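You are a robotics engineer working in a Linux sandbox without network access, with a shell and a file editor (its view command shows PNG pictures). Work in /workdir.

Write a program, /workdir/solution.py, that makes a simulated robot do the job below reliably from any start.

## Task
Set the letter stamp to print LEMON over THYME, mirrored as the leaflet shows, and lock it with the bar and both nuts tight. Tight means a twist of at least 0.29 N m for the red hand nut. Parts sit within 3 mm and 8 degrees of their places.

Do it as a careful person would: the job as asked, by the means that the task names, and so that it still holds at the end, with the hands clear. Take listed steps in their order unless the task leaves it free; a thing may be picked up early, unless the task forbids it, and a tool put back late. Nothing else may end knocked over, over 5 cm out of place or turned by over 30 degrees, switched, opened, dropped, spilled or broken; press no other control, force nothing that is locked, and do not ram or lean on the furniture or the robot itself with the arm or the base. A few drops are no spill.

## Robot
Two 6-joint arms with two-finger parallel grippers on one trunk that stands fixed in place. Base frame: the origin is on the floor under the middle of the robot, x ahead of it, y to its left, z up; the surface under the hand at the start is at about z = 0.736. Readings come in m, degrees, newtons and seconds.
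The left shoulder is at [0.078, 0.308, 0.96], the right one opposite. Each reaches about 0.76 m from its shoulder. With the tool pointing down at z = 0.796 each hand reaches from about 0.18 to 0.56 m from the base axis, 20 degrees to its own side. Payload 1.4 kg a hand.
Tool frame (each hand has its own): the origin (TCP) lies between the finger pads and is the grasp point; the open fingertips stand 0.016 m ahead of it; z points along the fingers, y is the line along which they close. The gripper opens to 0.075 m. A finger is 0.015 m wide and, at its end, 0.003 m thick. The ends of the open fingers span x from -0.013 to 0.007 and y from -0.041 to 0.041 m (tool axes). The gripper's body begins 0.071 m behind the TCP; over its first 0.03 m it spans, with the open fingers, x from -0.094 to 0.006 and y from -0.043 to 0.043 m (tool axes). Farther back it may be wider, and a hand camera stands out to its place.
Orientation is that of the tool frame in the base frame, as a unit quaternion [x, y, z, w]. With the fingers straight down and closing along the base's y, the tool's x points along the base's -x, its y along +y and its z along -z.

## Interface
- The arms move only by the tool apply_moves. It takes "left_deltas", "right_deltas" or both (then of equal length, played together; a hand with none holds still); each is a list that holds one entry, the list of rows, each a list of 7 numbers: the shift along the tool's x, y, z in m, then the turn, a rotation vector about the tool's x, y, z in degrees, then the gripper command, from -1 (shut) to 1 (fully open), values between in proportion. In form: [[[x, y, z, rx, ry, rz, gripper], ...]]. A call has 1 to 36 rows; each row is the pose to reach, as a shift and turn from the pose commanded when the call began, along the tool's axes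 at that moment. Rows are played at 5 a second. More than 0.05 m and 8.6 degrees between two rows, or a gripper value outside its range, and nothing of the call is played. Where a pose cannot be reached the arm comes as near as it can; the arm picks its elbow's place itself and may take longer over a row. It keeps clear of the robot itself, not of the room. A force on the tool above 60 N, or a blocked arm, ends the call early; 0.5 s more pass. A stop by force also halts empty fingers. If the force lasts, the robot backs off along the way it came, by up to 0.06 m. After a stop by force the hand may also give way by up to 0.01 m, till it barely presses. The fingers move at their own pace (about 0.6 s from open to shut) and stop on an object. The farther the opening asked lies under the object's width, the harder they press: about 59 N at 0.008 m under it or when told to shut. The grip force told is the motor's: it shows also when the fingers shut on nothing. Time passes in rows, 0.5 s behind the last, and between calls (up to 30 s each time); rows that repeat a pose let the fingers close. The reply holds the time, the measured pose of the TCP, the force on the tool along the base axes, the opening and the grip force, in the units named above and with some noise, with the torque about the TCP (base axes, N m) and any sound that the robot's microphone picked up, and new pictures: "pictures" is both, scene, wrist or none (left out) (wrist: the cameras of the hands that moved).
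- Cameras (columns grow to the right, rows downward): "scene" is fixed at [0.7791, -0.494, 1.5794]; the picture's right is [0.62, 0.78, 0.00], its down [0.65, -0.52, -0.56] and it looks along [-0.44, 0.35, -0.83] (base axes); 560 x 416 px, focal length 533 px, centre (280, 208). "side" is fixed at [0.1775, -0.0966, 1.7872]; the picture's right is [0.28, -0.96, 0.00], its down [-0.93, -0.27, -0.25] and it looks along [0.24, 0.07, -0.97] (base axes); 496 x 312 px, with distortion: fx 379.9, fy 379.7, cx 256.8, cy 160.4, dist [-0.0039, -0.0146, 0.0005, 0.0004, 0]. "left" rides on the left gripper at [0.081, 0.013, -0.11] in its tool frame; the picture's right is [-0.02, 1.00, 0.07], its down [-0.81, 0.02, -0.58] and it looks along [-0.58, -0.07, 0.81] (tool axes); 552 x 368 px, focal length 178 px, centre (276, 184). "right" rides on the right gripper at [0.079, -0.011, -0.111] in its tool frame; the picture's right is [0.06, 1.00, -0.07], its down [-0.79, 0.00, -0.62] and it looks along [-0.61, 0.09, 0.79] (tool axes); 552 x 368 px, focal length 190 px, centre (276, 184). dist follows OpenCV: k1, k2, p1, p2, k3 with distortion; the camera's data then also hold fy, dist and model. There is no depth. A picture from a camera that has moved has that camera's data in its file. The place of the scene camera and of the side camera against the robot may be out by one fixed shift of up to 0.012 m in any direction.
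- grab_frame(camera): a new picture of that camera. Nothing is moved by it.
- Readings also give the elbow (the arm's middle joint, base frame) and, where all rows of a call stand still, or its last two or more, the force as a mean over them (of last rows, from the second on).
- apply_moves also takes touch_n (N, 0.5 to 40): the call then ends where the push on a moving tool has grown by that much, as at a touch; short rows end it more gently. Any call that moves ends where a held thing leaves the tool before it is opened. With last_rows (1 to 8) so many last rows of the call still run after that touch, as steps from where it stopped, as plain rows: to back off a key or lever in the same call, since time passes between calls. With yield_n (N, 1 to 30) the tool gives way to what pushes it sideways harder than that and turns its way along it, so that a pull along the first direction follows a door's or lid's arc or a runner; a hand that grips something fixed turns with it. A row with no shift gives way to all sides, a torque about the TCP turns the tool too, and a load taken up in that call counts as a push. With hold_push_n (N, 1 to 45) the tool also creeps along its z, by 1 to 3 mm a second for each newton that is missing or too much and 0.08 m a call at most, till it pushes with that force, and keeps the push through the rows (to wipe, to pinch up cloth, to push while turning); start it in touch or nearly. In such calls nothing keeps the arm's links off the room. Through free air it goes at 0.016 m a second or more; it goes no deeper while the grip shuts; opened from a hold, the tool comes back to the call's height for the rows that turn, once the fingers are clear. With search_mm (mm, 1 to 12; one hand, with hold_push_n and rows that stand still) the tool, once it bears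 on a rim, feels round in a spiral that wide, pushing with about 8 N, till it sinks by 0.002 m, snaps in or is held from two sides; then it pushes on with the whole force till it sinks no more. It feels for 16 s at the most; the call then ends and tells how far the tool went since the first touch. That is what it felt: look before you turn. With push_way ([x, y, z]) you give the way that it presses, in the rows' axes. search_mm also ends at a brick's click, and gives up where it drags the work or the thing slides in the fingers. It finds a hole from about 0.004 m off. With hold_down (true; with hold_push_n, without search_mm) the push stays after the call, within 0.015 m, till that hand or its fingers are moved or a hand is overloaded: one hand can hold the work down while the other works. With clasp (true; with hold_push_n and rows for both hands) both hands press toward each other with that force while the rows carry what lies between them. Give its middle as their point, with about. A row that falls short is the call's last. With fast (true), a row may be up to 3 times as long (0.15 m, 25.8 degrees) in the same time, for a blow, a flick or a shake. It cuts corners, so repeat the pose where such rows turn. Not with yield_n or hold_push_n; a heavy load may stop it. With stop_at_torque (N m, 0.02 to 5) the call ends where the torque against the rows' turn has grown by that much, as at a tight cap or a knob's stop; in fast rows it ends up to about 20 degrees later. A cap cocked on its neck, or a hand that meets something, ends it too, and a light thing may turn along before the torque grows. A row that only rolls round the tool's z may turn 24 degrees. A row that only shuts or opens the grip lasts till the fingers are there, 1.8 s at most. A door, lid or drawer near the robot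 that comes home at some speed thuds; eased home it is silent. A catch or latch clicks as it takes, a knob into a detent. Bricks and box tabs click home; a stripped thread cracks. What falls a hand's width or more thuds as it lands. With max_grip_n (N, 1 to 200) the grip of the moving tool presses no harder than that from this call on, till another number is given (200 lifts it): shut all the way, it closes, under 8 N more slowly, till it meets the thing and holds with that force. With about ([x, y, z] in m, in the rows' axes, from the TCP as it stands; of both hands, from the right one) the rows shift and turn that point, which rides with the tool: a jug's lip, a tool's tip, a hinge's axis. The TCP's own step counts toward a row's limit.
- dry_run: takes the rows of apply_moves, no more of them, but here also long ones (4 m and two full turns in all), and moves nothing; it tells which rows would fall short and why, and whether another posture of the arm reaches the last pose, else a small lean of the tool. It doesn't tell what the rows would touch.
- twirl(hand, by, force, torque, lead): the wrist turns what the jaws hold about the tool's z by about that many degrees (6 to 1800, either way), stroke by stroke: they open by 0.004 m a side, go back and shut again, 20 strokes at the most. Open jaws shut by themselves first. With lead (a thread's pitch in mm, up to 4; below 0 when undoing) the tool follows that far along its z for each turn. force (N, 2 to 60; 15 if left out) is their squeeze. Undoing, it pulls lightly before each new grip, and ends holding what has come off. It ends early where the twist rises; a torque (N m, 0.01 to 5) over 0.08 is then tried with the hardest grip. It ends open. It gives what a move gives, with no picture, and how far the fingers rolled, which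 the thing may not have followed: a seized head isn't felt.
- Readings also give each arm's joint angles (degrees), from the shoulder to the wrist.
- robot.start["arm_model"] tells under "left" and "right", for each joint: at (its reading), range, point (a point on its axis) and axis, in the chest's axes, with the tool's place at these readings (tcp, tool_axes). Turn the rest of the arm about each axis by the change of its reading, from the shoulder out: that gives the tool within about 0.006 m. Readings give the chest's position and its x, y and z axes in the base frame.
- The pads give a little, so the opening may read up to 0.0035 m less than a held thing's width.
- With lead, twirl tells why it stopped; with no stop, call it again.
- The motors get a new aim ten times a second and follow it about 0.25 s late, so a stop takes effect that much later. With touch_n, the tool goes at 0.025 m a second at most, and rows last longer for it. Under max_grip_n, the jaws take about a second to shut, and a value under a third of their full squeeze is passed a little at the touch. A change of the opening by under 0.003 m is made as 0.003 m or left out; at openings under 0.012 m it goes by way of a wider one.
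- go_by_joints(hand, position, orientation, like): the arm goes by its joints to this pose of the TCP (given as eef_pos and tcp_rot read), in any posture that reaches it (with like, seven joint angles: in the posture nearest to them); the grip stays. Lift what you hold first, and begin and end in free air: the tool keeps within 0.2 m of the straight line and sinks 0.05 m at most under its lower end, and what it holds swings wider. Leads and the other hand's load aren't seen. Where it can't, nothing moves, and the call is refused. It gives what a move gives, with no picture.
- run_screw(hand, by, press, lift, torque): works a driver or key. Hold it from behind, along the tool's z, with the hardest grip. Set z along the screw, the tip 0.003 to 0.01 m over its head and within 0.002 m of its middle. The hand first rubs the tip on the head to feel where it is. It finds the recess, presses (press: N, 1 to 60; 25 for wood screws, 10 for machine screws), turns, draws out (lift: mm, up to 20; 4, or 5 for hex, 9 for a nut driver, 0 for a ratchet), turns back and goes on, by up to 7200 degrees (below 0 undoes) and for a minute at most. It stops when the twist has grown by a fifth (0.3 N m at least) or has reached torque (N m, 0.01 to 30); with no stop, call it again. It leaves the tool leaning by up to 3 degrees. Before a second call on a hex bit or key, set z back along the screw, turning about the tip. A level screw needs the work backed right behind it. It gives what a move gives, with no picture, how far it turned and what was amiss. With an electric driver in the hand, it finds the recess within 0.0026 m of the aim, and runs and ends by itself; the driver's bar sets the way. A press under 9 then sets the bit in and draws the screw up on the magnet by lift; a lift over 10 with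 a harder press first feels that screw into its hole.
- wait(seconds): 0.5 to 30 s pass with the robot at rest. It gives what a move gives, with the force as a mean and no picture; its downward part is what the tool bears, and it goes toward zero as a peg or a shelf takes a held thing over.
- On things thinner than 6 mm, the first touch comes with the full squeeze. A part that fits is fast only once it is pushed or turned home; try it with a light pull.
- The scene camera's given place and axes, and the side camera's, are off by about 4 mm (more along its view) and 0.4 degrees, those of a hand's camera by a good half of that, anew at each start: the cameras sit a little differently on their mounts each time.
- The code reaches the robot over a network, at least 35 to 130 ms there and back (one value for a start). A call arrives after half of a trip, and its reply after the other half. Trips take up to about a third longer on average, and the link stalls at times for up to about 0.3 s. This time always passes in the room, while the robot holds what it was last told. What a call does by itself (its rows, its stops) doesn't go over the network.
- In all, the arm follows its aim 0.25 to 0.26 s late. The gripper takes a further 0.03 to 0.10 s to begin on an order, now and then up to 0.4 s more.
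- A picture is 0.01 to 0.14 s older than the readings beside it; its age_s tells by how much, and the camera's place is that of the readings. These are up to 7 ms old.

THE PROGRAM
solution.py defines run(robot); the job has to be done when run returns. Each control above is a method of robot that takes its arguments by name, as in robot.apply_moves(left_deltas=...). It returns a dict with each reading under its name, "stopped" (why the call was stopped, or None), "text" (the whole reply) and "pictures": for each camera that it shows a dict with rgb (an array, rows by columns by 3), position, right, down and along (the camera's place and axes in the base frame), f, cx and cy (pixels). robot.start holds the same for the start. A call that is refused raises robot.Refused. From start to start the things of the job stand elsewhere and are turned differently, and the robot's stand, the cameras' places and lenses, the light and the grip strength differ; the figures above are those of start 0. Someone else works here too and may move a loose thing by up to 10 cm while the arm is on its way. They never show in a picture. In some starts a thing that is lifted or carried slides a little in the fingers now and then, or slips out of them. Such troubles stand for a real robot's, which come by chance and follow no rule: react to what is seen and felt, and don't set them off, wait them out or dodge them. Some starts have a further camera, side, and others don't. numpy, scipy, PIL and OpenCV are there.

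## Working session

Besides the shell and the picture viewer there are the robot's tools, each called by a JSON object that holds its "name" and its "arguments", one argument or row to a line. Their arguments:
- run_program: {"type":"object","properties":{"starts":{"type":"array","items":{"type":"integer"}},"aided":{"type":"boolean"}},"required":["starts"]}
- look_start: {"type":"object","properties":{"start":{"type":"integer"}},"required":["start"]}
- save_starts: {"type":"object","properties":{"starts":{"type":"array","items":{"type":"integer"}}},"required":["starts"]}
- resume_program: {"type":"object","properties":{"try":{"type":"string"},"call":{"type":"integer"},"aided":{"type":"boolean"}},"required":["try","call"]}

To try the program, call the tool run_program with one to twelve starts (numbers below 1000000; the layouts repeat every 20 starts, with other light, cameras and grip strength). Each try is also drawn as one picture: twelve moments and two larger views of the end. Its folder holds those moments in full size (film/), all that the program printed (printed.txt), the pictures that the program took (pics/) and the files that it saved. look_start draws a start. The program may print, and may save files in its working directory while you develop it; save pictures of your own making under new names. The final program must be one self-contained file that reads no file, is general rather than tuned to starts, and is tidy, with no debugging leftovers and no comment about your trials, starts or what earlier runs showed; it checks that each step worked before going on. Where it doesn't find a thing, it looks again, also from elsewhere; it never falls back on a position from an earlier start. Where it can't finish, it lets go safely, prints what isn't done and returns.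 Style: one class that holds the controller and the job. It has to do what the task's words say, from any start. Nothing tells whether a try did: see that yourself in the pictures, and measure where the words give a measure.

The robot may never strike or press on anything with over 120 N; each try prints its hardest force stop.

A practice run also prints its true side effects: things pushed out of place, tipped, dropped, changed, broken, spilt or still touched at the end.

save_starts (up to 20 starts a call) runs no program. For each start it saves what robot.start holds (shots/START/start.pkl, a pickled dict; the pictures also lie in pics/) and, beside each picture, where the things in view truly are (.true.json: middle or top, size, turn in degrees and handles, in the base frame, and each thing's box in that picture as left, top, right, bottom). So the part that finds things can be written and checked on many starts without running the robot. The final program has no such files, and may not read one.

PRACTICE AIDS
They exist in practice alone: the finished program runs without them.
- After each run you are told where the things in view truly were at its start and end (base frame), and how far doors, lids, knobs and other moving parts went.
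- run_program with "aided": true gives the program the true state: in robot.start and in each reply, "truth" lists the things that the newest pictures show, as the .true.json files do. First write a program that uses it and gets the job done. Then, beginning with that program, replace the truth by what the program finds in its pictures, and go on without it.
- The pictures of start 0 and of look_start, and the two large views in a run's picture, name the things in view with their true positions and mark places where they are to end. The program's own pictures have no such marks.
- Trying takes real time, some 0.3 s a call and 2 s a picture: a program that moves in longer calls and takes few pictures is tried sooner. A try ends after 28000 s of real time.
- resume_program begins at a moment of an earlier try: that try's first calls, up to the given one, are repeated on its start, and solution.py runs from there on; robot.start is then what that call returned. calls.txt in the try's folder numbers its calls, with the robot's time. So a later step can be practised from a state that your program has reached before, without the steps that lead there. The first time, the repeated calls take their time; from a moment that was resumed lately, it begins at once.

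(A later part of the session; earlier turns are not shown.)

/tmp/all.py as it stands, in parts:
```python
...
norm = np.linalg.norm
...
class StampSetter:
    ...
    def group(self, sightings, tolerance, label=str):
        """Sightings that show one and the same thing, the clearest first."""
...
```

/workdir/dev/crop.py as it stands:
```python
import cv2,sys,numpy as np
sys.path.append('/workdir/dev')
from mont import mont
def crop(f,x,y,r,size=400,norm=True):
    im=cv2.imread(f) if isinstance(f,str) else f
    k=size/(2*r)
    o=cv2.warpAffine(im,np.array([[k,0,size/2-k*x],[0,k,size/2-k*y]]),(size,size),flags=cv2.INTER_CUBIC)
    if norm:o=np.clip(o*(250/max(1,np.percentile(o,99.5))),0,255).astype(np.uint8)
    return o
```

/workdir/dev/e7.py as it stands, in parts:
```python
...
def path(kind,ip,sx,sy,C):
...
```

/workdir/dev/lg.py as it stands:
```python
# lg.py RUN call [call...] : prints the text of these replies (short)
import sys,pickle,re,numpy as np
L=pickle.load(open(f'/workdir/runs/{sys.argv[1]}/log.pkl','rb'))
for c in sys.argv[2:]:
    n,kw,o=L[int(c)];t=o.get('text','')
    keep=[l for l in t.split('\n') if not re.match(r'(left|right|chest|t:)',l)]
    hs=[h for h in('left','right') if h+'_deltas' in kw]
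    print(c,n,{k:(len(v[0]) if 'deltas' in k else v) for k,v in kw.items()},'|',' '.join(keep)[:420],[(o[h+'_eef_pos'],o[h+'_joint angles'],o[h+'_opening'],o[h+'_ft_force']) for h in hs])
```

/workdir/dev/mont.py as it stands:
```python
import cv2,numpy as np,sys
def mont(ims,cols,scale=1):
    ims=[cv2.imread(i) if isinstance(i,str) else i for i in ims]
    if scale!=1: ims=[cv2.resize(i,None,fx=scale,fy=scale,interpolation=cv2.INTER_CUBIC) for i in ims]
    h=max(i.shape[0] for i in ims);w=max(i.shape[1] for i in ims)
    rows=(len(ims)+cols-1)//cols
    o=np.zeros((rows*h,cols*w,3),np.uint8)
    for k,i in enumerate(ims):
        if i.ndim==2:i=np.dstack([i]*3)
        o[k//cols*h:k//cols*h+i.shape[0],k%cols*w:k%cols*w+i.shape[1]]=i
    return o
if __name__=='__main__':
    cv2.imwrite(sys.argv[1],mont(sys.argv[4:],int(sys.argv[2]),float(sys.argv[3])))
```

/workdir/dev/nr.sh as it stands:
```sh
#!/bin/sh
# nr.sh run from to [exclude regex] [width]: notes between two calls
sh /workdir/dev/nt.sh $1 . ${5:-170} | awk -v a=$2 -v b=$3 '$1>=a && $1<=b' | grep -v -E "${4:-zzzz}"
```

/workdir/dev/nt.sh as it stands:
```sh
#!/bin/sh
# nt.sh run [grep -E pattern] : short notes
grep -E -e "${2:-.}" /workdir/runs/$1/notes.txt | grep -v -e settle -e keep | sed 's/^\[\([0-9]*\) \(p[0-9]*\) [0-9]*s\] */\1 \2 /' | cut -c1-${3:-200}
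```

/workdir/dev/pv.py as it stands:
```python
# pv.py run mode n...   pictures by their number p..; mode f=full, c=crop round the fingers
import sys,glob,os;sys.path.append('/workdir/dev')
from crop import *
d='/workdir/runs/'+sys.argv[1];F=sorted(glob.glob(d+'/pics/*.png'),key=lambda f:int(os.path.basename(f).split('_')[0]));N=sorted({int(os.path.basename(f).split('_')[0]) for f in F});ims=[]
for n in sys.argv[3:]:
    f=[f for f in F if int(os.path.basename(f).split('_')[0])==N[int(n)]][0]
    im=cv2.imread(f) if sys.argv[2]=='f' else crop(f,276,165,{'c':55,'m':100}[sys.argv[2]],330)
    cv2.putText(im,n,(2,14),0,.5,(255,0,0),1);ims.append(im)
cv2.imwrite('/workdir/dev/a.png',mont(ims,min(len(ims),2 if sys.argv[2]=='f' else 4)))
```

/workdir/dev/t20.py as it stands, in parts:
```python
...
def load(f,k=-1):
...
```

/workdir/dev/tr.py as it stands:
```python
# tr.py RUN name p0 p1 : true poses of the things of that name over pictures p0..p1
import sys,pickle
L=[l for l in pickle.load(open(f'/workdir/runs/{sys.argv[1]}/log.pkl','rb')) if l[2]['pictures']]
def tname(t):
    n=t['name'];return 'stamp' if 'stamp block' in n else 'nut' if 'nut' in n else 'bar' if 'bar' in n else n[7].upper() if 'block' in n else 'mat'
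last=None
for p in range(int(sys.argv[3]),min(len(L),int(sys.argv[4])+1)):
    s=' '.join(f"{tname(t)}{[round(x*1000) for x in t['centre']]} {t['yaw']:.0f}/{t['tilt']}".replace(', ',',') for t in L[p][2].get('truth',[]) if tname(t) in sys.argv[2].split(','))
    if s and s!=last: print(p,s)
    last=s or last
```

```bash
cd /workdir && sh dev/nr.sh 038_start10 811 935 "stamp \[|confirm" 150 | head -70
```

```text
816 p202 near nut 0.02 [[nut 0.83]]
816 p202 at (6,10,1;2)
816 p202 plan nut right cost 0.04 take 0 grip 15 slack 0 tilt 0 direct
827 p204 touch -1.2 pressed 3.8 [3.7 0.6 9.3]
833 p205 grip 22.5 24.42 58.4 [7.2 0 -0]
835 p206 load 0.89 [1.5 0.44 -0.04 -0.01 0.01 0.05] 0.92 0.83
837 p207 load 0.92 [0.14 0.03 -0.18 -0 -0.01 0.03] 0.92 0.74
841 p208 touch -3.72 pressed 1.28 [-8 -8 3.6]
842 p208 touch -6.1 pressed 2.9 [5 5.6 7.9]
845 p209 load 0.89 [0.37 0.03 -0.26 -0.01 0 0.03] 0.91 0.76
849 p210 touch -2.68 pressed 2.32 [-8.2 -9.5 5]
850 p210 touch -2.46 pressed 6.54 [-7.5 -7.1 7.4]
856 p211 touch -2.95 pressed 3.05 [-8.8 -11 3.1]
857 p212 tap [0 0] -2.95 [3.1 -7.7 5.5] true [2.5, -8.6, 6.8] yaw 86 tilt 2[(107.0, 0)][]
858 p213 miss [-7.9 -5.4]
861 p214 load 0.82 [0.41 -0.09 -0 -0.02 0.01 0.04] 0.91 0.63
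865 p215 touch 0.04 pressed 5.04 [-8.5 -8.1 5.3]
871 p216 touch -2.57 pressed 3.43 [1.5 2.5 7]
872 p217 tap [0 0] -2.57 [2.6 -7.4 5.7] true [1.4, -10.5, 5.8] yaw 86 tilt 1[(106.0, 0)][]
873 p218 miss [-8.9 -4.2]
876 p219 load 0.87 [0.24 -0.03 -0.04 -0.01 0 0.03] 0.93 0.64
880 p220 touch -2.96 pressed 2.04 [-3.5 -3.7 2.9]
881 p220 touch -3.07 pressed 5.93 [-7.3 -9.6 9.2]
887 p221 touch -0.12 pressed 5.88 [-8.1 -9.6 6.3]
888 p222 tap [0 0] -0.12 [3.6 -8.9 7.8] true [2.7, -9.8, 6.8] yaw 85 tilt 1[(106.0, 0)][]
894 p223 touch 2.95 pressed 8.95 [-5.7 -6.7 11.8]
895 p224 tap [-0.59 0.54] 2.95 [1.8 -6.4 10] true [0.6, -6.1, 8.8] yaw 85 tilt 1[(106.0, 0)][]
901 p225 touch -3.23 pressed 2.77 [-9.3 -9.1 5]
902 p226 tap [0.1 -1.1] -3.23 [3.1 -8.5 8.2] true [2.7, -9.8, 5.8] yaw 84 tilt 1[(106.0, 0)][]
903 p227 miss [-8.6 -6.7]
906 p228 load 0.83 [0.5 -0.04 0.05 -0.01 0.01 0.02] 0.89 0.56
910 p229 touch 3.11 pressed 8.11 [-3.5 -3 10.3]
916 p230 touch -3.13 pressed 2.87 [-9 -10.5 2.5]
917 p231 tap [0 0] -3.13 [3.6 -8.3 5.3] true [2.7, -9.8, 5.8] yaw 84 tilt 1[(106.0, 0)][]
918 p232 miss [-7.9 -5.7]
918 p232 SETBACK a part did not go in
921 p233 load 0.8 [-0.09 0.36 0.1 -0.01 0.01 0.06] 0.9 0.76
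925 p233 touch 0.94 pressed 5.94 [-5 -1.9 11.2]
932 p234 plan nut right cost 0.39 take 0 grip 15 slack 0 tilt 1.25 direct
```

```bash
cd /workdir && grep -E "^\[(8(4[5-9]|5[0-8])|88[0-9]|89[0-5]) " runs/038_start10/notes.txt | grep settle | cut -c1-200; python3 dev/lg.py 038_start10 851 853 854 855 856 | cut -c1-300; python3 dev/pv.py 038_start10 f 211 212
```

```text
[853 p211 1477s]   settle [4.5 4.5 -0.19] dq [-0.17 1.8 -3.3 1.2 0.27 1.4] res [-0.3 2 -4 1.4 -0.32 1.1]
[854 p211 1478s]   settle [6.5 5.1 1.3] dq [-0.3 2 -4 1.4 -0.32 1.1] res [-0.36 2 -4.3 1.3 -0.14 1]
[855 p211 1479s]   settle [4.2 2.4 0.4] dq [-0.36 2 -4.3 1.3 -0.14 1] res [-0.3 1.3 -2.8 1 0 0.98]
[884 p221 1523s]   settle [4.4 2.9 0.28] dq [-0.2 2.3 -4.1 1.6 0.04 0.82] res [-0.3 1.9 -3.9 1.6 -0.12 0.83]
[885 p221 1524s]   settle [5.5 4.1 -0.55] dq [-0.3 1.9 -3.9 1.6 -0.12 0.83] res [-0.25 2.4 -4.7 1.7 0.07 0.77]
[886 p221 1526s]   settle [5.3 5 -0.3] dq [-0.25 2.4 -4.7 1.7 0.07 0.77] res [-0.33 2.5 -5.1 1.9 -0.39 0.79]
[891 p223 1532s]   settle [4.9 5.2 0.33] dq [-0.54 2.1 -3.8 1.4 0.09 1] res [-0.25 2.1 -4.4 1.4 -0.31 1]
[892 p223 1534s]   settle [5.3 2.6 -0.09] dq [-0.25 2.1 -4.4 1.4 -0.31 1] res [-0.4 2.3 -4.6 1.9 -0.02 1]
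[893 p223 1535s]   settle [4.6 1.9 -0.1] dq [-0.4 2.3 -4.6 1.9 -0.02 1] res [-0.36 2.1 -4.1 1.8 0.04 0.95]
851 apply_moves {'right_deltas': 6, 'fast': True} |  [([0.3671, 0.0475, 0.8184], [49.5, 66.5, 0.0, 39.2, 76.0, 91.7, -4.1], 0.0223, [-7.8, -8.7, -0.3])]
853 apply_moves {'right_deltas': 3, 'fast': True} |  [([0.3662, 0.0457, 0.8168], [49.7, 66.4, 0.0, 39.7, 75.9, 92.2, -3.8], 0.0223, [-7.7, -9.6, 0.1])]
854 apply_moves {'right_deltas': 3, 'fast': True} |  [([0.3642, 0.0451, 0.8154], [49.7, 66.3, 0.0, 40.3, 75.7, 92.0, -3.7], 0.0222, [-4.0, -5.7, 0.0])]
855 apply_moves {'right_deltas': 3, 'fast': True} |  [([0.3666, 0.0478, 0.8162], [49.6, 66.8, 0.0, 39.1, 75.9, 91.9, -3.7], 0.0222, [-8.7, -9.6, -0.2])]
856 apply_moves {'right_deltas': 5, 'fast': True} |  [([0.3644, 0.0453, 0.8081], [49.6, 66.6, 0.0, 41.4, 74.4, 91.9, -3.7], 0.0222, [-8.8, -11.0, 3.1])]
```

View /workdir/dev/a.png

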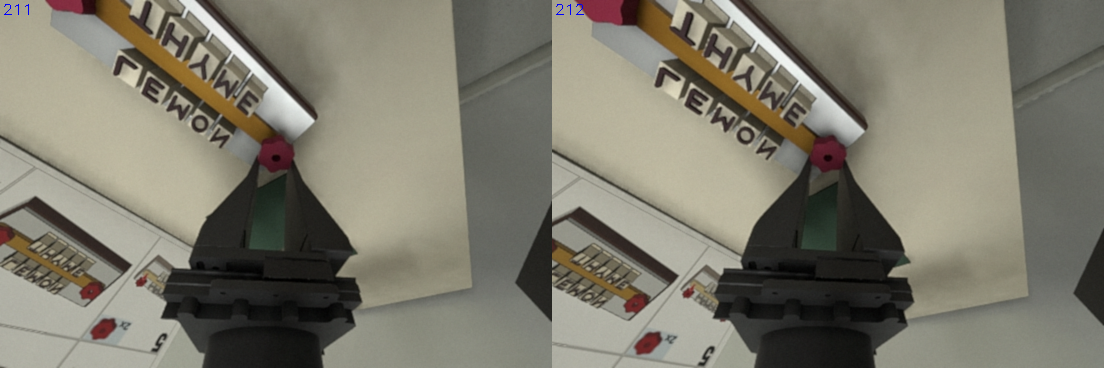

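```bash
cd /workdir && cat > dev/drift.py <<'E'
# median settle residual (mm) per stretch of calls and hand; stopped calls
import sys,pickle,re,numpy as np
for d in sys.argv[1:]:
    L=pickle.load(open(f'/workdir/runs/{d}/log.pkl','rb'));out={'left':[], 'right':[]}
    hand=lambda k:'left' if 'left_deltas' in L[k][1] else 'right'
    R={int(m.group(1)):np.linalg.norm(list(map(float,m.group(2).split()))) for m in re.finditer(r'\[(\d+) p\d+ \d+s\]   settle \[(.*?)\]',open(f'/workdir/runs/{d}/notes.txt').read())}
    for h in out:
        seg=[];s=''
        for k,l in enumerate(L):
            if l[0]=='apply_moves' and hand(k)==h:
                if k in R: seg.append(R[k])
                if l[2]['stopped'] or 'out of reach' in l[2]['text']:
                    s+=(f' {np.median(seg):.1f}({len(seg)})' if seg else '')+f' |{k} {str(l[2]["stopped"])[:12]}|';seg=[]
        print(d,h,s,f' {np.median(seg):.1f}({len(seg)})' if seg else '')
E
python3 dev/drift.py 038_start8 038_start10 038_start11 038_start12 038_start15; python3 dev/lg.py 038_start10 554 | cut -c1-500; grep -l go_by_joints runs/*/calls.txt | head -3; sh dev/nr.sh 038_start12 655 760 "stamp \[|confirm|touch" 150 | head -30
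```

```text
038_start8 left  0.9(14) |788 stopped in r| 
038_start8 right  2.6(191) |1055 stopped in r| 
038_start10 left  4.2(74) |1386 stopped in r| |1417 stopped in r| |1429 stopped in r| 
038_start10 right  1.6(70) |554 stopped in r| 2.0(30) |800 stopped in r|  7.1(104)
038_start11 left   1.2(22)
038_start11 right  1.4(130) |1129 stopped in r|  6.4(7)
038_start12 left  3.9(104) |1426 stopped in r| |1512 stopped in r| 
038_start12 right  2.5(234) |1184 stopped in r|  4.0(8)
038_start15 left  1.7(85) |778 stopped in r| 
038_start15 right  2.3(83) |993 stopped in r| 
554 apply_moves {'right_deltas': 6, 'fast': True} | stopped in row 6 (right hand): the held thing left the tool; the commanded pose is now the measured one [([0.3273, 0.1259, 0.829], [58.6, 59.1, 0.0, 49.8, 60.7, 85.5, -26.3], 0.0, [0.6, 1.7, -0.2])]
runs/009_start0/calls.txt
666 p172 grip 24.5 25.14 53.9 [-1 0 -0.61]
668 p173 load 0.94 [-0.46 0.41 -0.02 0.01 0 -0] 0.73 0.98
670 p174 load 0.9 [-0.01 -0.06 0.01 -0.01 0.01 0] 0.77 0.78
682 p177 tap [0 0] -0.29 [-0.53 2.5 7.5] true [-1.7, 2.5, 9.1] yaw 70 tilt 2[(112.0, 0)][]
689 p179 tap [-0.59 0.54] 0.45 [-0.51 2.1 8] true [-1.7, 2.5, 9.1] yaw 70 tilt 1[(112.0, 0)][]
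696 p181 tap [0.1 -1.1] -0.05 [0.11 2.3 7.8] true [-1.3, 3.5, 9.1] yaw 70 tilt 2[(112.0, 0)][]
703 p183 tap [0.84 1.1] 0.16 [-0.29 3.2 7.9] true [0.0, 4.0, 9.1] yaw 70 tilt 1[(112.0, 0)][]
710 p185 tap [-1.6 -0.28] 0.13 [-2.3 2.1 8] true [-3.0, 2.0, 9.1] yaw 70 tilt 1[(112.0, 0)][]
717 p187 tap [1.5 -0.96] -0.41 [1.3 2.5 7.6] true [0.9, 3.6, 9.1] yaw 70 tilt 1[(112.0, 0)][]
724 p189 tap [-0.51 1.9] 0.25 [-1.2 4.2 7.9] true [-2.2, 3.8, 9.1] yaw 70 tilt 1[(112.0, 0)][]
731 p191 tap [-0.98 -1.9] -0.46 [-1.3 0.94 7.5] true [-2.0, 1.6, 9.1] yaw 70 tilt 1[(112.0, 0)][]
738 p193 tap [2.1 0.78] 0.03 [1.2 5.5 7.6] true [1.7, 5.5, 9.1] yaw 70 tilt 2[(112.0, 0)][]
744 p195 tap [-2.2 0.92] 0.3 [-2.4 2.6 7.9] true [-2.6, 2.9, 9.1] yaw 70 tilt 1[(112.0, 0)][]
750 p197 tap [1.1 -2.3] -0.24 [0.53 0.42 7.6] true [1.1, 2.7, 9.1] yaw 71 tilt 1[(111.0, 0)][]
757 p199 tap [0.79 2.5] 0.13 [0.94 5.3 7.7] true [0.3, 6.2, 9.1] yaw 71 tilt 1[(111.0, 0)][]
```

```bash
cd /workdir && cat > dev/fr.py <<'E'
import sys,pickle,re,numpy as np
np.set_printoptions(precision=2,suppress=True,linewidth=200)
for d in sys.argv[1:]:
    L=pickle.load(open(f'/workdir/runs/{d}/log.pkl','rb'))
    hand=lambda k:'left' if 'left_deltas' in L[k][1] else 'right'
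    f=lambda s:np.array(list(map(float,s.split())))
    R=[(int(m.group(1)),f(m.group(2)),f(m.group(3)),f(m.group(4))) for m in re.finditer(r'\[(\d+) p\d+ \d+s\]   settle \[(.*?)\] dq \[(.*?)\] res \[(.*?)\]',open(f'/workdir/runs/{d}/notes.txt').read())]
    for h in ('left','right'):
        stop=min([k for k,l in enumerate(L) if l[0]=='apply_moves' and hand(k)==h and l[2]['stopped']],default=1e9)
        S=[r for r in R if hand(r[0])==h and r[0]<stop]
        if len(S)<20: continue
        e,dq,res=(np.array([r[i] for r in S]) for i in (1,2,3))
        up=np.array([np.median(res[dq[:,j]>.15,j]) if (dq[:,j]>.15).any() else np.nan for j in range(6)]);dn=np.array([np.median(res[dq[:,j]<-.15,j]) if (dq[:,j]<-.15).any() else np.nan for j in range(6)])
        print(d[4:],h[0],len(S),'mm',np.median(e,0),'bias',(up+dn)/2,'fric',(up-dn)/2)
E
python3 dev/fr.py 038_start8 038_start9 038_start10 038_start11 038_start12 038_start13 038_start15;  grep -E "^\[(69[0-9]|70[0-9]|71[0-9]) " runs/038_start12/notes.txt | grep -E "settle|tap" | cut -c1-150
```

```text
start8 r 191 mm [0.1  0.99 0.85] bias [ 0.06 -0.12  0.05 -0.1  -0.03  0.2 ] fric [ 0.07  0.11  0.16  0.14 -0.02  0.12]
start9 l 59 mm [-0.16  0.01 -0.18] bias [-0.1   0.01 -0.2   0.08 -0.05 -0.07] fric [-0.04  0.11  0.18 -0.   -0.08 -0.03]
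start9 r 42 mm [ 0.71 -0.07 -0.16] bias [-0.04  0.01 -0.28  0.17  0.04 -0.09] fric [ 0.04  0.19  0.17 -0.02 -0.04 -0.05]
start10 l 74 mm [ 1.1 -2.5  2.2] bias [-0.07 -0.1  -0.39  0.07  0.15  0.05] fric [ 0.11  0.05  0.32  0.14 -0.03  0.06]
start10 r 70 mm [-0.08 -0.67  0.48] bias [-0.06 -0.14  0.01  0.   -0.03  0.06] fric [ 0.03  0.04  0.12 -0.07 -0.04 -0.08]
start11 l 22 mm [-0.14 -0.34 -0.07] bias [-0.07   nan  0.1  -0.13 -0.03 -0.04] fric [ 0.01   nan -0.1  -0.06  0.07  0.07]
start11 r 130 mm [-0.69 -0.41  0.34] bias [-0.03 -0.2   0.34 -0.18 -0.07 -0.04] fric [ 0.01  0.07 -0.05 -0.08  0.01 -0.1 ]
start12 l 104 mm [ 1.6 -1.7  2.8] bias [ 0.01 -0.05 -0.39  0.26  0.07 -0.08] fric [0.05 0.03 0.4  0.17 0.1  0.05]
start12 r 234 mm [-1.8  -0.64 -0.99] bias [ 0.04 -0.06  0.31 -0.19 -0.05 -0.03] fric [ 0.03  0.07  0.23 -0.11 -0.03  0.06]
start13 l 85 mm [0.53 0.36 0.48] bias [ 0.06  0.   -0.16  0.07 -0.06  0.01] fric [ 0.03  0.09  0.04 -0.14  0.03  0.04]
start13 r 20 mm [0.49 0.3  0.25] bias [-0.06  0.11 -0.31  0.01  0.03 -0.09] fric [-0.01  0.02  0.1  -0.12 -0.16 -0.09]
start15 l 85 mm [-0.09  0.53  0.6 ] bias [ 0.09 -0.12  0.07 -0.12  0.08  0.09] fric [ 0.06  0.14  0.12 -0.2  -0.03  0.06]
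start15 r 83 mm [-0.7  -0.25 -0.32] bias [ 0.11 -0.01 -0.04  0.07 -0.07 -0.22] fric [ 0.07  0.12  0.18 -0.02  0.01  0.04]
[692 p180 1125s]   settle [-2.9 -1 -1.8] dq [-0.05 -0.02 0.7 -0.23 0.12 -0.02] res [-0.05 -0.01 0.54 0.04 -0.27 0.24]
[693 p180 1126s]   settle [-1.2 -0.83 -2.5] dq [-0.05 -0.01 0.54 0.04 -0.27 0.24] res [-0.01 -0.01 0.63 -0.46 -0.05 -0.23]
[694 p180 1128s]   settle [-2.5 -1.7 -1.6] dq [-0.01 -0.01 0.63 -0.46 -0.05 -0.23] res [0.04 -0.05 0.57 0.03 0.08 -0.19]
[696 p181 1129s]   tap [0.1 -1.1] -0.05 [0.11 2.3 7.8] true [-1.3, 3.5, 9.1] yaw 70 tilt 2[(112.0, 0)][]
[699 p182 1133s]   settle [-2.8 -0.03 -0.8] dq [-0.12 0.06 0.33 -0.44 0.02 -0.1] res [0.13 -0.14 0.51 0.02 -0.09 0.27]
[700 p182 1134s]   settle [-0.2 -0.9 -1.8] dq [0.13 -0.14 0.51 0.02 -0.09 0.27] res [-0.1 0.02 0.38 -0.35 -0.01 0.04]
[701 p182 1135s]   settle [-1.8 -1.3 -0.35] dq [-0.1 0.02 0.38 -0.35 -0.01 0.04] res [-0.04 -0.36 0.76 -0.24 -0.04 -0.01]
[703 p183 1137s]   tap [0.84 1.1] 0.16 [-0.29 3.2 7.9] true [0.0, 4.0, 9.1] yaw 70 tilt 1[(112.0, 0)][]
[706 p184 1141s]   settle [-3 0.42 -0.9] dq [0.27 0.05 0.44 -0.55 0.01 -0.05] res [0.22 -0.12 0.51 -0 -0.11 0.05]
[707 p184 1142s]   settle [-1 -1.2 -1] dq [0.22 -0.12 0.51 -0 -0.11 0.05] res [-0.03 0.02 0.27 0.02 0.02 -0.31]
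[708 p184 1143s]   settle [-1.6 0.15 -1.2] dq [-0.03 0.02 0.27 0.02 0.02 -0.31] res [0.07 -0.39 0.96 -0.7 -0.21 -0.21]
[710 p185 1145s]   tap [-1.6 -0.28] 0.13 [-2.3 2.1 8] true [-3.0, 2.0, 9.1] yaw 70 tilt 1[(112.0, 0)][]
[713 p186 1149s]   settle [-3.4 -2.3 -1.8] dq [-0.33 -0.02 0.45 -0.3 -0.15 0.01] res [-0.05 -0.1 0.74 0.11 -0.08 -0.18]
[714 p186 1150s]   settle [-0.5 -0.41 -1.6] dq [-0.05 -0.1 0.74 0.11 -0.08 -0.18] res [0.05 -0.07 0.51 -0.46 0.14 -0.09]
[715 p186 1152s]   settle [-2.6 -1.1 -2.1] dq [0.05 -0.07 0.51 -0.46 0.14 -0.09] res [0.05 -0.1 0.76 -0.24 0.02 0.03]
[717 p187 1153s]   tap [1.5 -0.96] -0.41 [1.3 2.5 7.6] true [0.9, 3.6, 9.1] yaw 70 tilt 1[(112.0, 0)][]
```

```bash
cd /workdir && grep -n -A1 go_by_joints runs/009_start0/calls.txt | cut -c1-300 | head; python3 -c "
import pickle
L=pickle.load(open('runs/009_start0/log.pkl','rb'))
for k,l in enumerate(L):
    if l[0]=='go_by_joints': print(k,l[1],l[2]['text'][:900]);break
"; cat src/p1_geom.py | sed -n 1,108p
```

```text
40:40 75.7 s go_by_joints
41:41 77.6 s go_by_joints
42:42 78.4 s go_by_joints
"""Sets the letter stamp: two rows of type, the lock bar and both hand nuts.

Lengths are in metres and angles in degrees; the parts' shapes are in millimetres at nominal size.
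"""
from collections import Counter
from contextlib import suppress
from functools import lru_cache
from itertools import product
from types import SimpleNamespace

import cv2
import numpy as np
from scipy import ndimage
from scipy.optimize import least_squares
from scipy.spatial.transform import Rotation

# ---------------------------------------------------------------- poses


def turn(axis, angle):
    """Turn about axis 0, 1 or 2 as a 4x4 pose; an array of angles gives an array of poses."""
    angle = np.radians(angle)
    i, j = (axis + 1) % 3, (axis + 2) % 3
    pose = np.tile(np.eye(4), np.shape(angle) + (1, 1))
    pose[..., i, i] = pose[..., j, j] = np.cos(angle)
    pose[..., j, i] = np.sin(angle)
    pose[..., i, j] = -np.sin(angle)
    return pose


def shift(x=0.0, y=0.0, z=0.0):
    """Shift as a 4x4 pose; arrays give an array of poses."""
    offset = np.stack(np.broadcast_arrays(x, y, z), -1)
    pose = np.tile(np.eye(4), offset.shape[:-1] + (1, 1))
    pose[..., :3, 3] = offset
    return pose


def from_vector(vector):
    """Pose from a shift and a rotation vector."""
    pose = np.eye(4)
    pose[:3, 3] = vector[:3]
    pose[:3, :3] = cv2.Rodrigues(np.radians(np.asarray(vector[3:6], float)))[0]
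    return pose


def to_vector(pose):
    """Shift and rotation vector of a pose."""
    spin = Rotation.from_matrix(pose[..., :3, :3]).as_rotvec(degrees=True)
    return np.concatenate([pose[..., :3, 3], spin], -1)


def apply(pose, points):
    return np.asarray(points) @ pose[:3, :3].T + pose[:3, 3]


def heading(vector):
    return np.degrees(np.arctan2(vector[1], vector[0]))


def wrap(angle, period=360.0):
    return (angle + period / 2) % period - period / 2


inv = np.linalg.inv
norm = np.linalg.norm
DOWN = turn(1, 180)

# ---------------------------------------------------------------- the arms

HANDS = ("left", "right")
ARM_BASE = {"left": np.array([0.06, 0.3, 0.96]), "right": np.array([0.06, -0.3, 0.96])}
SHOULDER, UPPER_ARM, FOREARM, WRIST, TOOL = 0.02, 0.264, (0.245, 0.06), 0.074, (0.044, 0.1663)
JOINT_LOW = np.array([-100, -60, 24, -84, 20, -114])
JOINT_HIGH = np.array([100, 112, 168, 85, 160, 114])


def forward(hand, joints):
    """Tool poses for joint angles, both arms counted with the signs of the right one."""
    q = np.moveaxis(np.asarray(joints, float), -1, 0)
    return (shift(*ARM_BASE[hand]) @ turn(2, q[0]) @ shift(SHOULDER) @ turn(1, q[1])
            @ shift(z=UPPER_ARM) @ turn(1, q[2] - 90) @ shift(FOREARM[0], 0, FOREARM[1])
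            @ turn(1, q[3] - 90) @ shift(z=-WRIST) @ turn(0, 90 - q[4]) @ turn(2, -q[5])
            @ shift(-TOOL[0], 0, -TOOL[1]) @ DOWN)


def inverse(hand, poses):
    """Joint angles for tool poses; out of reach, the elbow comes out straight."""
    x, y, z, tcp = (np.moveaxis(poses[..., :3, k], -1, 0) for k in range(4))
    wrist = [tcp[k] - TOOL[1] * z[k] - TOOL[0] * x[k] - ARM_BASE[hand][k] for k in range(3)]
    swing = np.arctan2(wrist[1], wrist[0])
    c, s = np.cos(swing), np.sin(swing)
    pitch = np.arctan2(-z[0] * c - z[1] * s, -z[2])
    lean = np.arcsin(np.clip(z[0] * s - z[1] * c, -1, 1))
    ahead = np.array([c * np.cos(pitch), s * np.cos(pitch), -np.sin(pitch)])
    roll = np.arctan2((y * ahead).sum(0), -(x * ahead).sum(0))
    out = np.hypot(wrist[0], wrist[1]) + WRIST * np.sin(pitch) - SHOULDER
    up = wrist[2] + WRIST * np.cos(pitch)
    lower = np.hypot(*FOREARM)
    bend = np.arccos(np.clip((out**2 + up**2 - UPPER_ARM**2 - lower**2) / (2 * UPPER_ARM * lower), -1, 1))
    shoulder = np.arctan2(out, up) - np.arctan2(lower * np.sin(bend), UPPER_ARM + lower * np.cos(bend))
    elbow = bend + np.arctan2(FOREARM[1], FOREARM[0])
    return np.degrees(np.stack([swing, shoulder, elbow, pitch - shoulder - elbow + np.pi, lean + np.pi / 2, roll], -1))


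def other_than(hand):
    return HANDS[hand == "left"]
Traceback (most recent call last):
  File "<string>", line 5, in <module>
    if l[0]=='go_by_joints': print(k,l[1],l[2]['text'][:900]);break
       ~^^^
KeyError: 0
```

```bash
cd /workdir && sh dev/nr.sh 038_start11 655 716 "stamp \[|confirm" 150 | head -40;  sh dev/nr.sh 038_start11 1138 1175 "stamp \[" 170 | head -40
```

```text
659 p176 plan bar right cost 2.31 take 1.3 grip 59 slack 0 tilt 13.59 direct
666 p178 touch -2.1 pressed 2.9 [-0.2 0.5 10.4]
667 p178 touch -1.87 pressed 7.13 [0.9 -1.6 20]
671 p179 grip 14.6 15.31 54.1 [0.51 0 1.2]
673 p180 load 0.93 [-0.37 0.41 0.18 0.01 0.17 -0.02] 0 0.98
675 p181 load 0.82 [-1.2 -0.09 0.29 -0.04 0.08 0.02] 0 0.95
679 p182 touch -5.67 pressed -0.67 [-0.7 1.2 2.1]
680 p182 touch -9.69 pressed -0.69 [-0.6 0.8 3.1]
683 p183 load 0.82 [-0.89 0.04 0.31 -0.02 0.13 -0.2] 0 0.96
687 p184 touch -6.1 pressed -1.1 [-3.5 -0.8 1.1]
688 p184 touch -8.73 pressed 0.27 [-0.8 0.2 1.8]
691 p185 load 0.81 [-0.17 0.05 0.17 -0.07 0.16 -0.1] 0 0.94
695 p186 touch -6.45 pressed -1.45 [-1.5 -0.2 1]
696 p186 touch -7.38 pressed 1.62 [2.3 1.1 -1.3]
699 p187 load 0.84 [-0.87 0.03 0.38 -0.04 0.18 -0.1] 0 0.95
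703 p188 touch -5.9 pressed -0.9 [0.1 0.6 1.4]
704 p188 touch -9.07 pressed -0.07 [0 0.6 1.1]
707 p189 load 0.82 [0.67 0.07 -0.07 -0.03 0.14 -0.07] 0 0.95
711 p190 touch -7 pressed -2 [-4.9 -0.8 1.1]
712 p190 touch -10.11 pressed -1.11 [-0.5 1.3 1.3]
712 p190 SETBACK a part did not go in
715 p191 load 0.97 [1.9 -0.16 -0.29 0 0.28 0.16] 0 0.99
1142 p289 near nut 0.02 [[nut 0.79]]
1142 p289 at (6,15,4;2)
1142 p289 plan nut right cost 2.47 take 2.47 grip 15 slack -10 tilt 0.01 direct
1145 p290 confirm nut [0.83 0.83] 0.92 0.99 1 [0.94 0.91 0 -0 -0 0.15]
1147 p291 confirm nut [0.75 0.83] 0.92 0.98 1 [-1.3 -2.7 -0.01 -0 0 -0.07]
1152 p291 touch 1.94 pressed 6.94 [-11.8 -1.5 2]
1154 p292 confirm nut [0.12 0.11] 0.14 -0.26 0.99 [-0.53 0.56 -0 0 0 -0.07]
1158 p292 grip 12.3 23.81 53.6 [3.1 0 2.8]
1160 p292 SETBACK the grip missed
1163 p293 near nut 0.02 []
1163 p293 near nut 0.14 []
1166 p294 near nut 0.02 []
1166 p294 near nut 0.14 []
```

```bash
cd /workdir && sh dev/nr.sh 038_start11 716 960 "stamp \[|confirm|touch -(5|6|7|8|9|10)" 150 | grep -v "load 0" | head -50; python3 dev/pv.py 038_start11 f 181 182; grep -n "go_by_joints" -r dev/*.py | head -3 | cut -c1-250
```

```text
717 p191 touch -3.3 pressed 1.7 [0.8 0.2 6.6]
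718 p191 touch -3.44 pressed 5.56 [-1.8 -0.3 13]
725 p192 plan bar right cost 2.51 take 1.3 grip 59 slack 0 tilt 13.92 direct
732 p194 touch -2.22 pressed 2.78 [3.1 -1.9 9.1]
733 p194 touch -2.73 pressed 6.27 [1.6 -1.2 15.6]
737 p195 grip 14.6 15.31 53.7 [-1 0 1.4]
778 p206 SETBACK a part did not go in
783 p207 touch -3.97 pressed 1.03 [-5.1 4.9 3.7]
784 p207 touch -3.85 pressed 5.15 [-1.5 0.5 10.7]
791 p208 plan bar right cost 2.82 take 1.29 grip 59 slack 0 tilt 13.35 direct
798 p210 touch -1.46 pressed 3.54 [-0.4 0.9 7.9]
802 p211 grip 14.6 15.31 53.7 [0.04 0 0.38]
811 p214 touch -11.1 pressed -2.1 [-5.9 0.5 0]
827 p218 touch -11.56 pressed -2.56 [-4.2 -1.2 -0.2]
843 p222 touch -12.23 pressed -3.23 [-6.1 -0.7 1]
843 p222 SETBACK a part did not go in
848 p223 touch -3.08 pressed 1.92 [2.7 -1.2 7.3]
849 p223 touch -3.22 pressed 5.78 [3.5 -1.9 12.9]
856 p224 plan bar right cost 3.36 take 1.29 grip 59 slack 0 tilt 13.15 direct
863 p226 touch -1.29 pressed 3.71 [-6 2.1 10]
867 p227 grip 14.6 15.31 54.6 [-0.81 0 0.22]
892 p234 touch -11.31 pressed -2.31 [-6.5 -0.7 0.3]
907 p238 touch -3.01 pressed 1.99 [3 -0.3 10.7]
908 p238 touch -2.9 pressed 6.1 [1.4 -1.5 18.4]
914 p239 touch 0.12 pressed 6.12 [2.1 -1.4 19.4]
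915 p240 tap [-1.4 0] 0.12 [1.4 -0.5 31.8] true [-0.9, 1.1, 31.8] yaw -1 tilt 12[(96.0, 0)][]
921 p241 touch 0.02 pressed 6.02 [-1.5 -1.9 17.4]
922 p242 tap [-2 0.54] 0.02 [0.44 1.8 31.6] true [-1.6, 4.2, 30.8] yaw -1 tilt 11[(96.0, 0)][]
928 p243 touch 0.08 pressed 6.08 [-4.4 -2.4 18.7]
929 p244 tap [-1.3 -1.1] 0.08 [1.1 -1.8 31.8] true [0.0, 0.0, 30.8] yaw -1 tilt 12[(96.0, 0)][]
936 p246 tap [-0.56 1.1] -8.14 [2.5 0.43 24.5] true [1.2, 1.9, 21.8] yaw -1 tilt 11[(96.0, 0)][]
937 p247 miss [0.91 -1.8]
939 p248 lower -2.6 [3.2 -0.55 12 -0.39 8.4 -0.23] [-4.5 -1 0.6] true [0.1, 1.0, 9.8] yaw -1 tilt 6[(96.0, 0)][]
942 p249 lower 6 [0.03 0.63 -0.53 -0.06 -0.41 0.03] [0.4 2.4 10.9] true [-0.0, 0.0, 1.8] yaw 0 tilt 2[(96.0, 0)][]
951 p250 touch -2.8 pressed 2.2 [2.3 1.1 9.1]
952 p250 touch -2.65 pressed 7.35 [2.3 -1.5 17.3]
956 p250 touch 11.85 pressed -0.15 [0.4 -1 3.3]
957 p250 touch 4.91 pressed -2.09 [-5.5 -4.4 0.6]
958 p250 touch 1.26 pressed -0.74 [0.9 0.3 3.3]
959 p250 touch -0.49 pressed 2.51 [3.8 0.8 12]
960 p250 touch 0.13 pressed 8.13 [-3.4 -5.7 18.8]
960 p250 bar end 0.13
960 p250 FITTED [bar 0 0 32] true [-0.0, -0.0, -0.2] yaw 0 tilt 0
dev/e5.py:23:        o=robot.go_by_joints(hand='right',position=[0.3,-0.3,0.9],orientation=list(Rot.from_matrix(down(-100)).as_quat())); x.extra(o)
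dev/e5.py:24:        o=robot.go_by_joints(hand='right',position=[0.3,-0.3,0.9],orientation=list(Rot.from_matrix(down(100)).as_quat())); x.extra(o)
dev/e5.py:25:        o=robot.go_by_joints(hand='right',position=[0.3,-0.3,0.9],orientation=list(Rot.from_matrix(down(100)).as_quat())); x.extra(o)
```

View /workdir/dev/a.png

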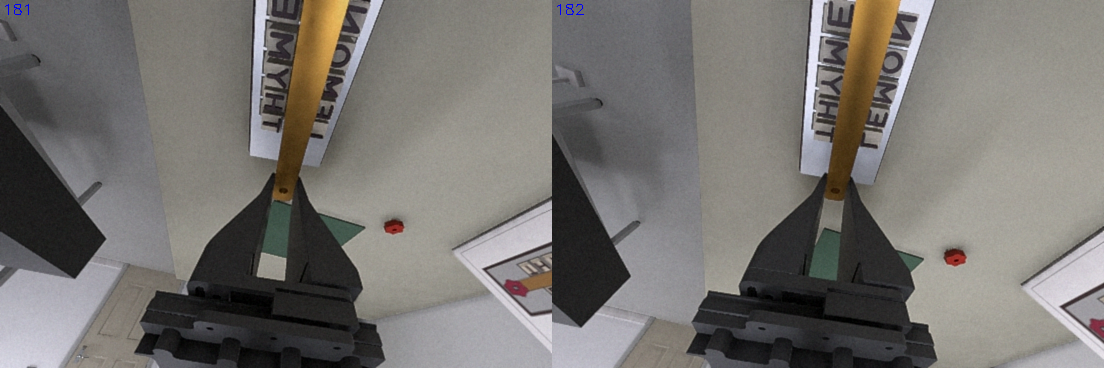

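```bash
cd /workdir && sh dev/nr.sh 038_start13 640 740 "stamp \[|touch|load" 170 | tail -22; ls runs/038_start13/film | tail -3; python3 - <<'E'
import cv2,glob,sys
sys.path.append('dev')
from mont import mont
F=sorted(glob.glob('runs/038_start13/film/*'))
G=sorted(glob.glob('runs/038_start14/film/*'))
P=sorted(glob.glob('runs/038_start13/pics/*.png'))
ims=[cv2.resize(cv2.imread(f),(560,400)) for f in (F[-1],P[-1],G[-1],G[-2])]
print(F[-1],P[-1],G[-1])
cv2.imwrite('dev/a.png',mont(ims,2))
E
```

```text
641 p169 confirm E [0.46 0.63] 0.76 0.82 1 [-3.2 -0.41 -0 -0 0 0.28]
647 p170 confirm E [0.46 0.66] 0.87 0.76 1 [2.2 0.24 0.02 -0.01 0 -0.16]
650 p170 grip 16 16.61 59.7 [1.3 0 -0.42]
662 p173 insert -1 1.17 [-2.3 -1.8 0.01 -0.51 0.51 0.12] [-3.1 2.3 4.1] attempt 0
668 p174 FITTED [E -33 -17 24] true [-0.5, 1.2, 0.3] yaw -1 tilt 0
728 p203 near bar 0.02 [[bar 0.86]]
728 p203 at (-4,-1,3;-0)
728 p203 plan bar left cost 1.37 take 1.3 grip 59 slack 0 tilt 13.9 direct
730 p204 confirm bar [0.87 0.87] 0.96 0 1 [0.09 -2.3 -0.03 -0 0.03 -0.33]
732 p205 confirm bar [0] 0.38 0 1 [1.1 -3.6 0 -0 0 0.1]
732 p205 SETBACK a part was not in its place
735 p206 near bar 0.02 []
735 p206 near bar 0.14 [[bar 0.89] [bar 0.89]]
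735 p206 at (-3,-3,3;-0)
737 p207 near bar 0.02 [[bar 0.86]]
737 p207 at (-5,0,3;-0)
737 p207 GAVE UP the bar is out of reach
739 p207 cpu 242.37
09_897s.png
10_1048s.png
11_1173s.png
runs/038_start13/film/11_1173s.png runs/038_start13/pics/787_left.png runs/038_start14/film/11_742s.png
```

View /workdir/dev/a.png

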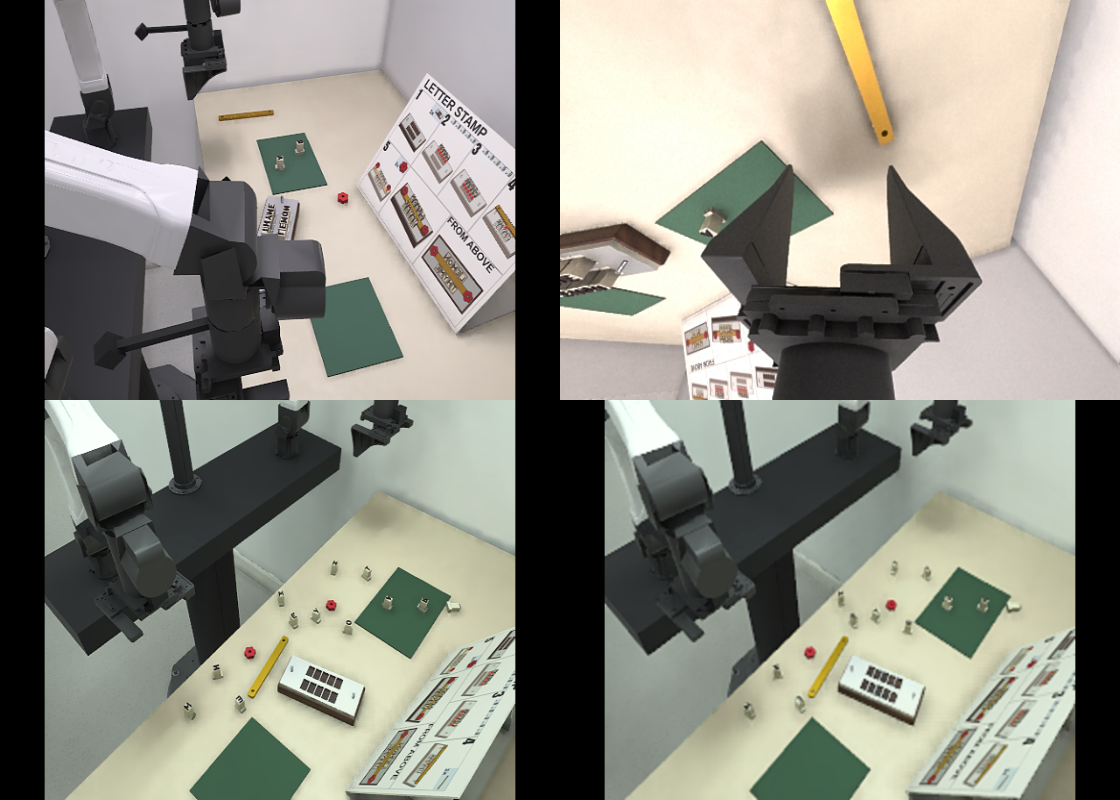

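```bash
cd /workdir && python3 dev/tr.py 038_start14 L 0 172 | head -5; sh dev/nr.sh 038_start14 60 130 "stamp \[" 330 | head -40; cat dev/t46.py | head -20; cat dev/mock.py | head -50
```

```text
0 L[657,257,742] 34/90
65 p34 calib 18 741.86 93.75
65 p34 calib 94 747.87 93.59
65 p34 calib 93 747.86 93.6
65 p34 front edge -0.06 0.29 38.15 1.59
65 p34 things stamp:2.70(-6,-1,4;-0) bar:1.99(-6,-1,17;1) Y:1.52(-5,-2,12;0) M:1.45(-6,-0,17;1) T:1.41(-7,-1,14;-1) E:1.35(-6,-1,9;-2) nut:1.33(-5,0,13;-0) nut:1.23(-9,-2,13;0) E:1.00(-7,1,14;3) M:0.93(-4,-0,14;0) N:0.76(-6,1,10;-1) O:0.71(-6,-2,12;0) H:0.69(-6,-1,6;1) A:0.23(-7,-1,11;-2) bar:0.11(FALSE) ?:0.00(!R -6,-2,8;85) 40
65 p34 errors [0.45 -1.9 1.8 0.16 1.7 1.7 -0.74 -2.8 0.82 -0.14 -2.2 3 -0.75 -0.17 0.03 0.09] [0.02 -1.3 -0.06 1.9 0.33 0.78 -0.86 -1.3 -0.68 -0.27 -3.4 -0.08 -0.74 0.27 -0.2 -0.04]
65 p34 berth 10.74 work [14.7] [0.54 -0.13] 17.99 from [0.54 -0.13] 17.99 None 0 []
68 p35 near A 0.02 []
71 p36 near ? 0.02 []
74 p37 near ? 0.02 []
77 p38 near ? 0.02 []
79 p39 near ? 0.02 []
82 p40 near ? 0.02 []
84 p41 near ? 0.02 []
87 p42 near ? 0.02 []
89 p43 near ? 0.02 []
91 p44 near ? 0.02 []
94 p45 near ? 0.02 []
97 p46 near ? 0.02 []
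100 p47 near ? 0.02 []
102 p48 near ? 0.02 []
105 p49 near ? 0.02 []
108 p50 near ? 0.02 []
110 p51 near ? 0.02 []
112 p52 near ? 0.02 []
114 p53 near ? 0.02 []
117 p54 near ? 0.02 []
120 p55 near ? 0.02 []
122 p56 near ? 0.02 []
125 p57 near ? 0.02 []
127 p58 near ? 0.02 []
129 p59 near ? 0.02 []
exec(open('/workdir/dev/base.py').read())
out=[]
for d,ps in (('032_start5',(61,63,64)),('032_start7',(98,99,182,187,188,191,192,194,196,200,201,205)),('032_start6',(162,)),('032_start1',(84,))):
  for p in ps:
    J,v,T=pic(d,p)
    ray=v.pose[:3,:3]@[0,-.45,1];c=v.pose[:3,3]+ray*(J.table-v.pose[2,3])/ray[2]
    for side,poses in enumerate(lying_poses(c,J.scale)):
      for like,g in seek(v,shape_of('?',J.scale),poses,J.table+.0136,.12,.0012,4,True):
        m=match_part(v,'?',J.scale,g,(6,6,.2,.1,.1,10))
        if not hasattr(m,'debug'): continue
        cc=J.middle_of(m);t=min(T,key=lambda t:norm(cc[:2]-t['centre'][:2])+(tname(t)=='mat'));near=norm(cc[:2]-t['centre'][:2])<.025;ok=near and t['tilt']>45
        out.append((ok,side,like,m.outline,pair(m,f'{p}{tname(t)[0] if near else ""} s{side} {like:.2f} {m.score:.2f} o{m.outline:.2f} k{m.strokes:.2f}',130),p))
print([(o[5],o[1],round(float(o[2]),2),round(o[3],2)) for o in out if o[0]])
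out.sort(key=lambda o:-o[3])
cv2.imwrite('/workdir/dev/a.png',mont([o[4] for o in out if o[0] and not o[1]][:10]+[o[4] for o in out if not o[0]][:15],5))
exec(open('/workdir/dev/base.py').read())
def spy(*a): return ''
class Mock:
    class Refused(Exception): pass
    def __init__(s,J,o): s.J=J;s.o=o;s.r=dict(J.reply);s.aim={h:J.arms[h].aim for h in HANDS};s.w=0.025;s.n=0;s.rows=0
    def grab_frame(s,camera): return dict(s.o,pictures={camera:list(s.o['pictures'].values())[0]})
    def apply_moves(s,fast=False,**kw):
        h=[h for h in HANDS if h+'_deltas' in kw][0];rows=np.array(kw[h+'_deltas'][0]);P=np.array([np.eye(4)]+[from_vector(r) for r in rows]);st=to_vector(inv(P[:-1])@P[1:])
        k=3 if fast else 1
        if norm(st[:,:3],axis=1).max()>.05*k or norm(st[:,3:],axis=1).max()>8.6*k: print('TOO LONG',st[norm(st[:,3:],axis=1).argmax()])
        s.aim[h]=s.aim[h]@P[-1];s.n+=1;s.rows+=len(rows)
        s.r={**s.r,h+'_eef_pos':s.aim[h][:3,3],h+'_tcp_rot':Rotation.from_matrix(s.aim[h][:3,:3]).as_quat(),h+'_opening':max(s.w,(rows[-1,6]+1)/2*.075),'stopped':None,'text':''}
        return s.r
def mock(d,p):
    L=pickle.load(open(f'/workdir/runs/{d}/log.pkl','rb'));k=[k for k,l in enumerate(L) if l[2]['pictures']][p];J=at(d,k);o=J.robot.grab_frame(camera=L[k][1]['camera'])
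    for h in HANDS: J.arms[h].aim=J.read_pose(h)
    J.robot=Mock(J,o);return J
def attempt(J,f,*a):
    n,r,t=J.robot.n,J.robot.rows,time.time()
    try: out=getattr(J,f)(*a)
    except (InterruptedError,RuntimeError) as e: out=repr(e)
    print(f,out,'calls',J.robot.n-n,'rows',J.robot.rows-r,round(time.time()-t,1))
```

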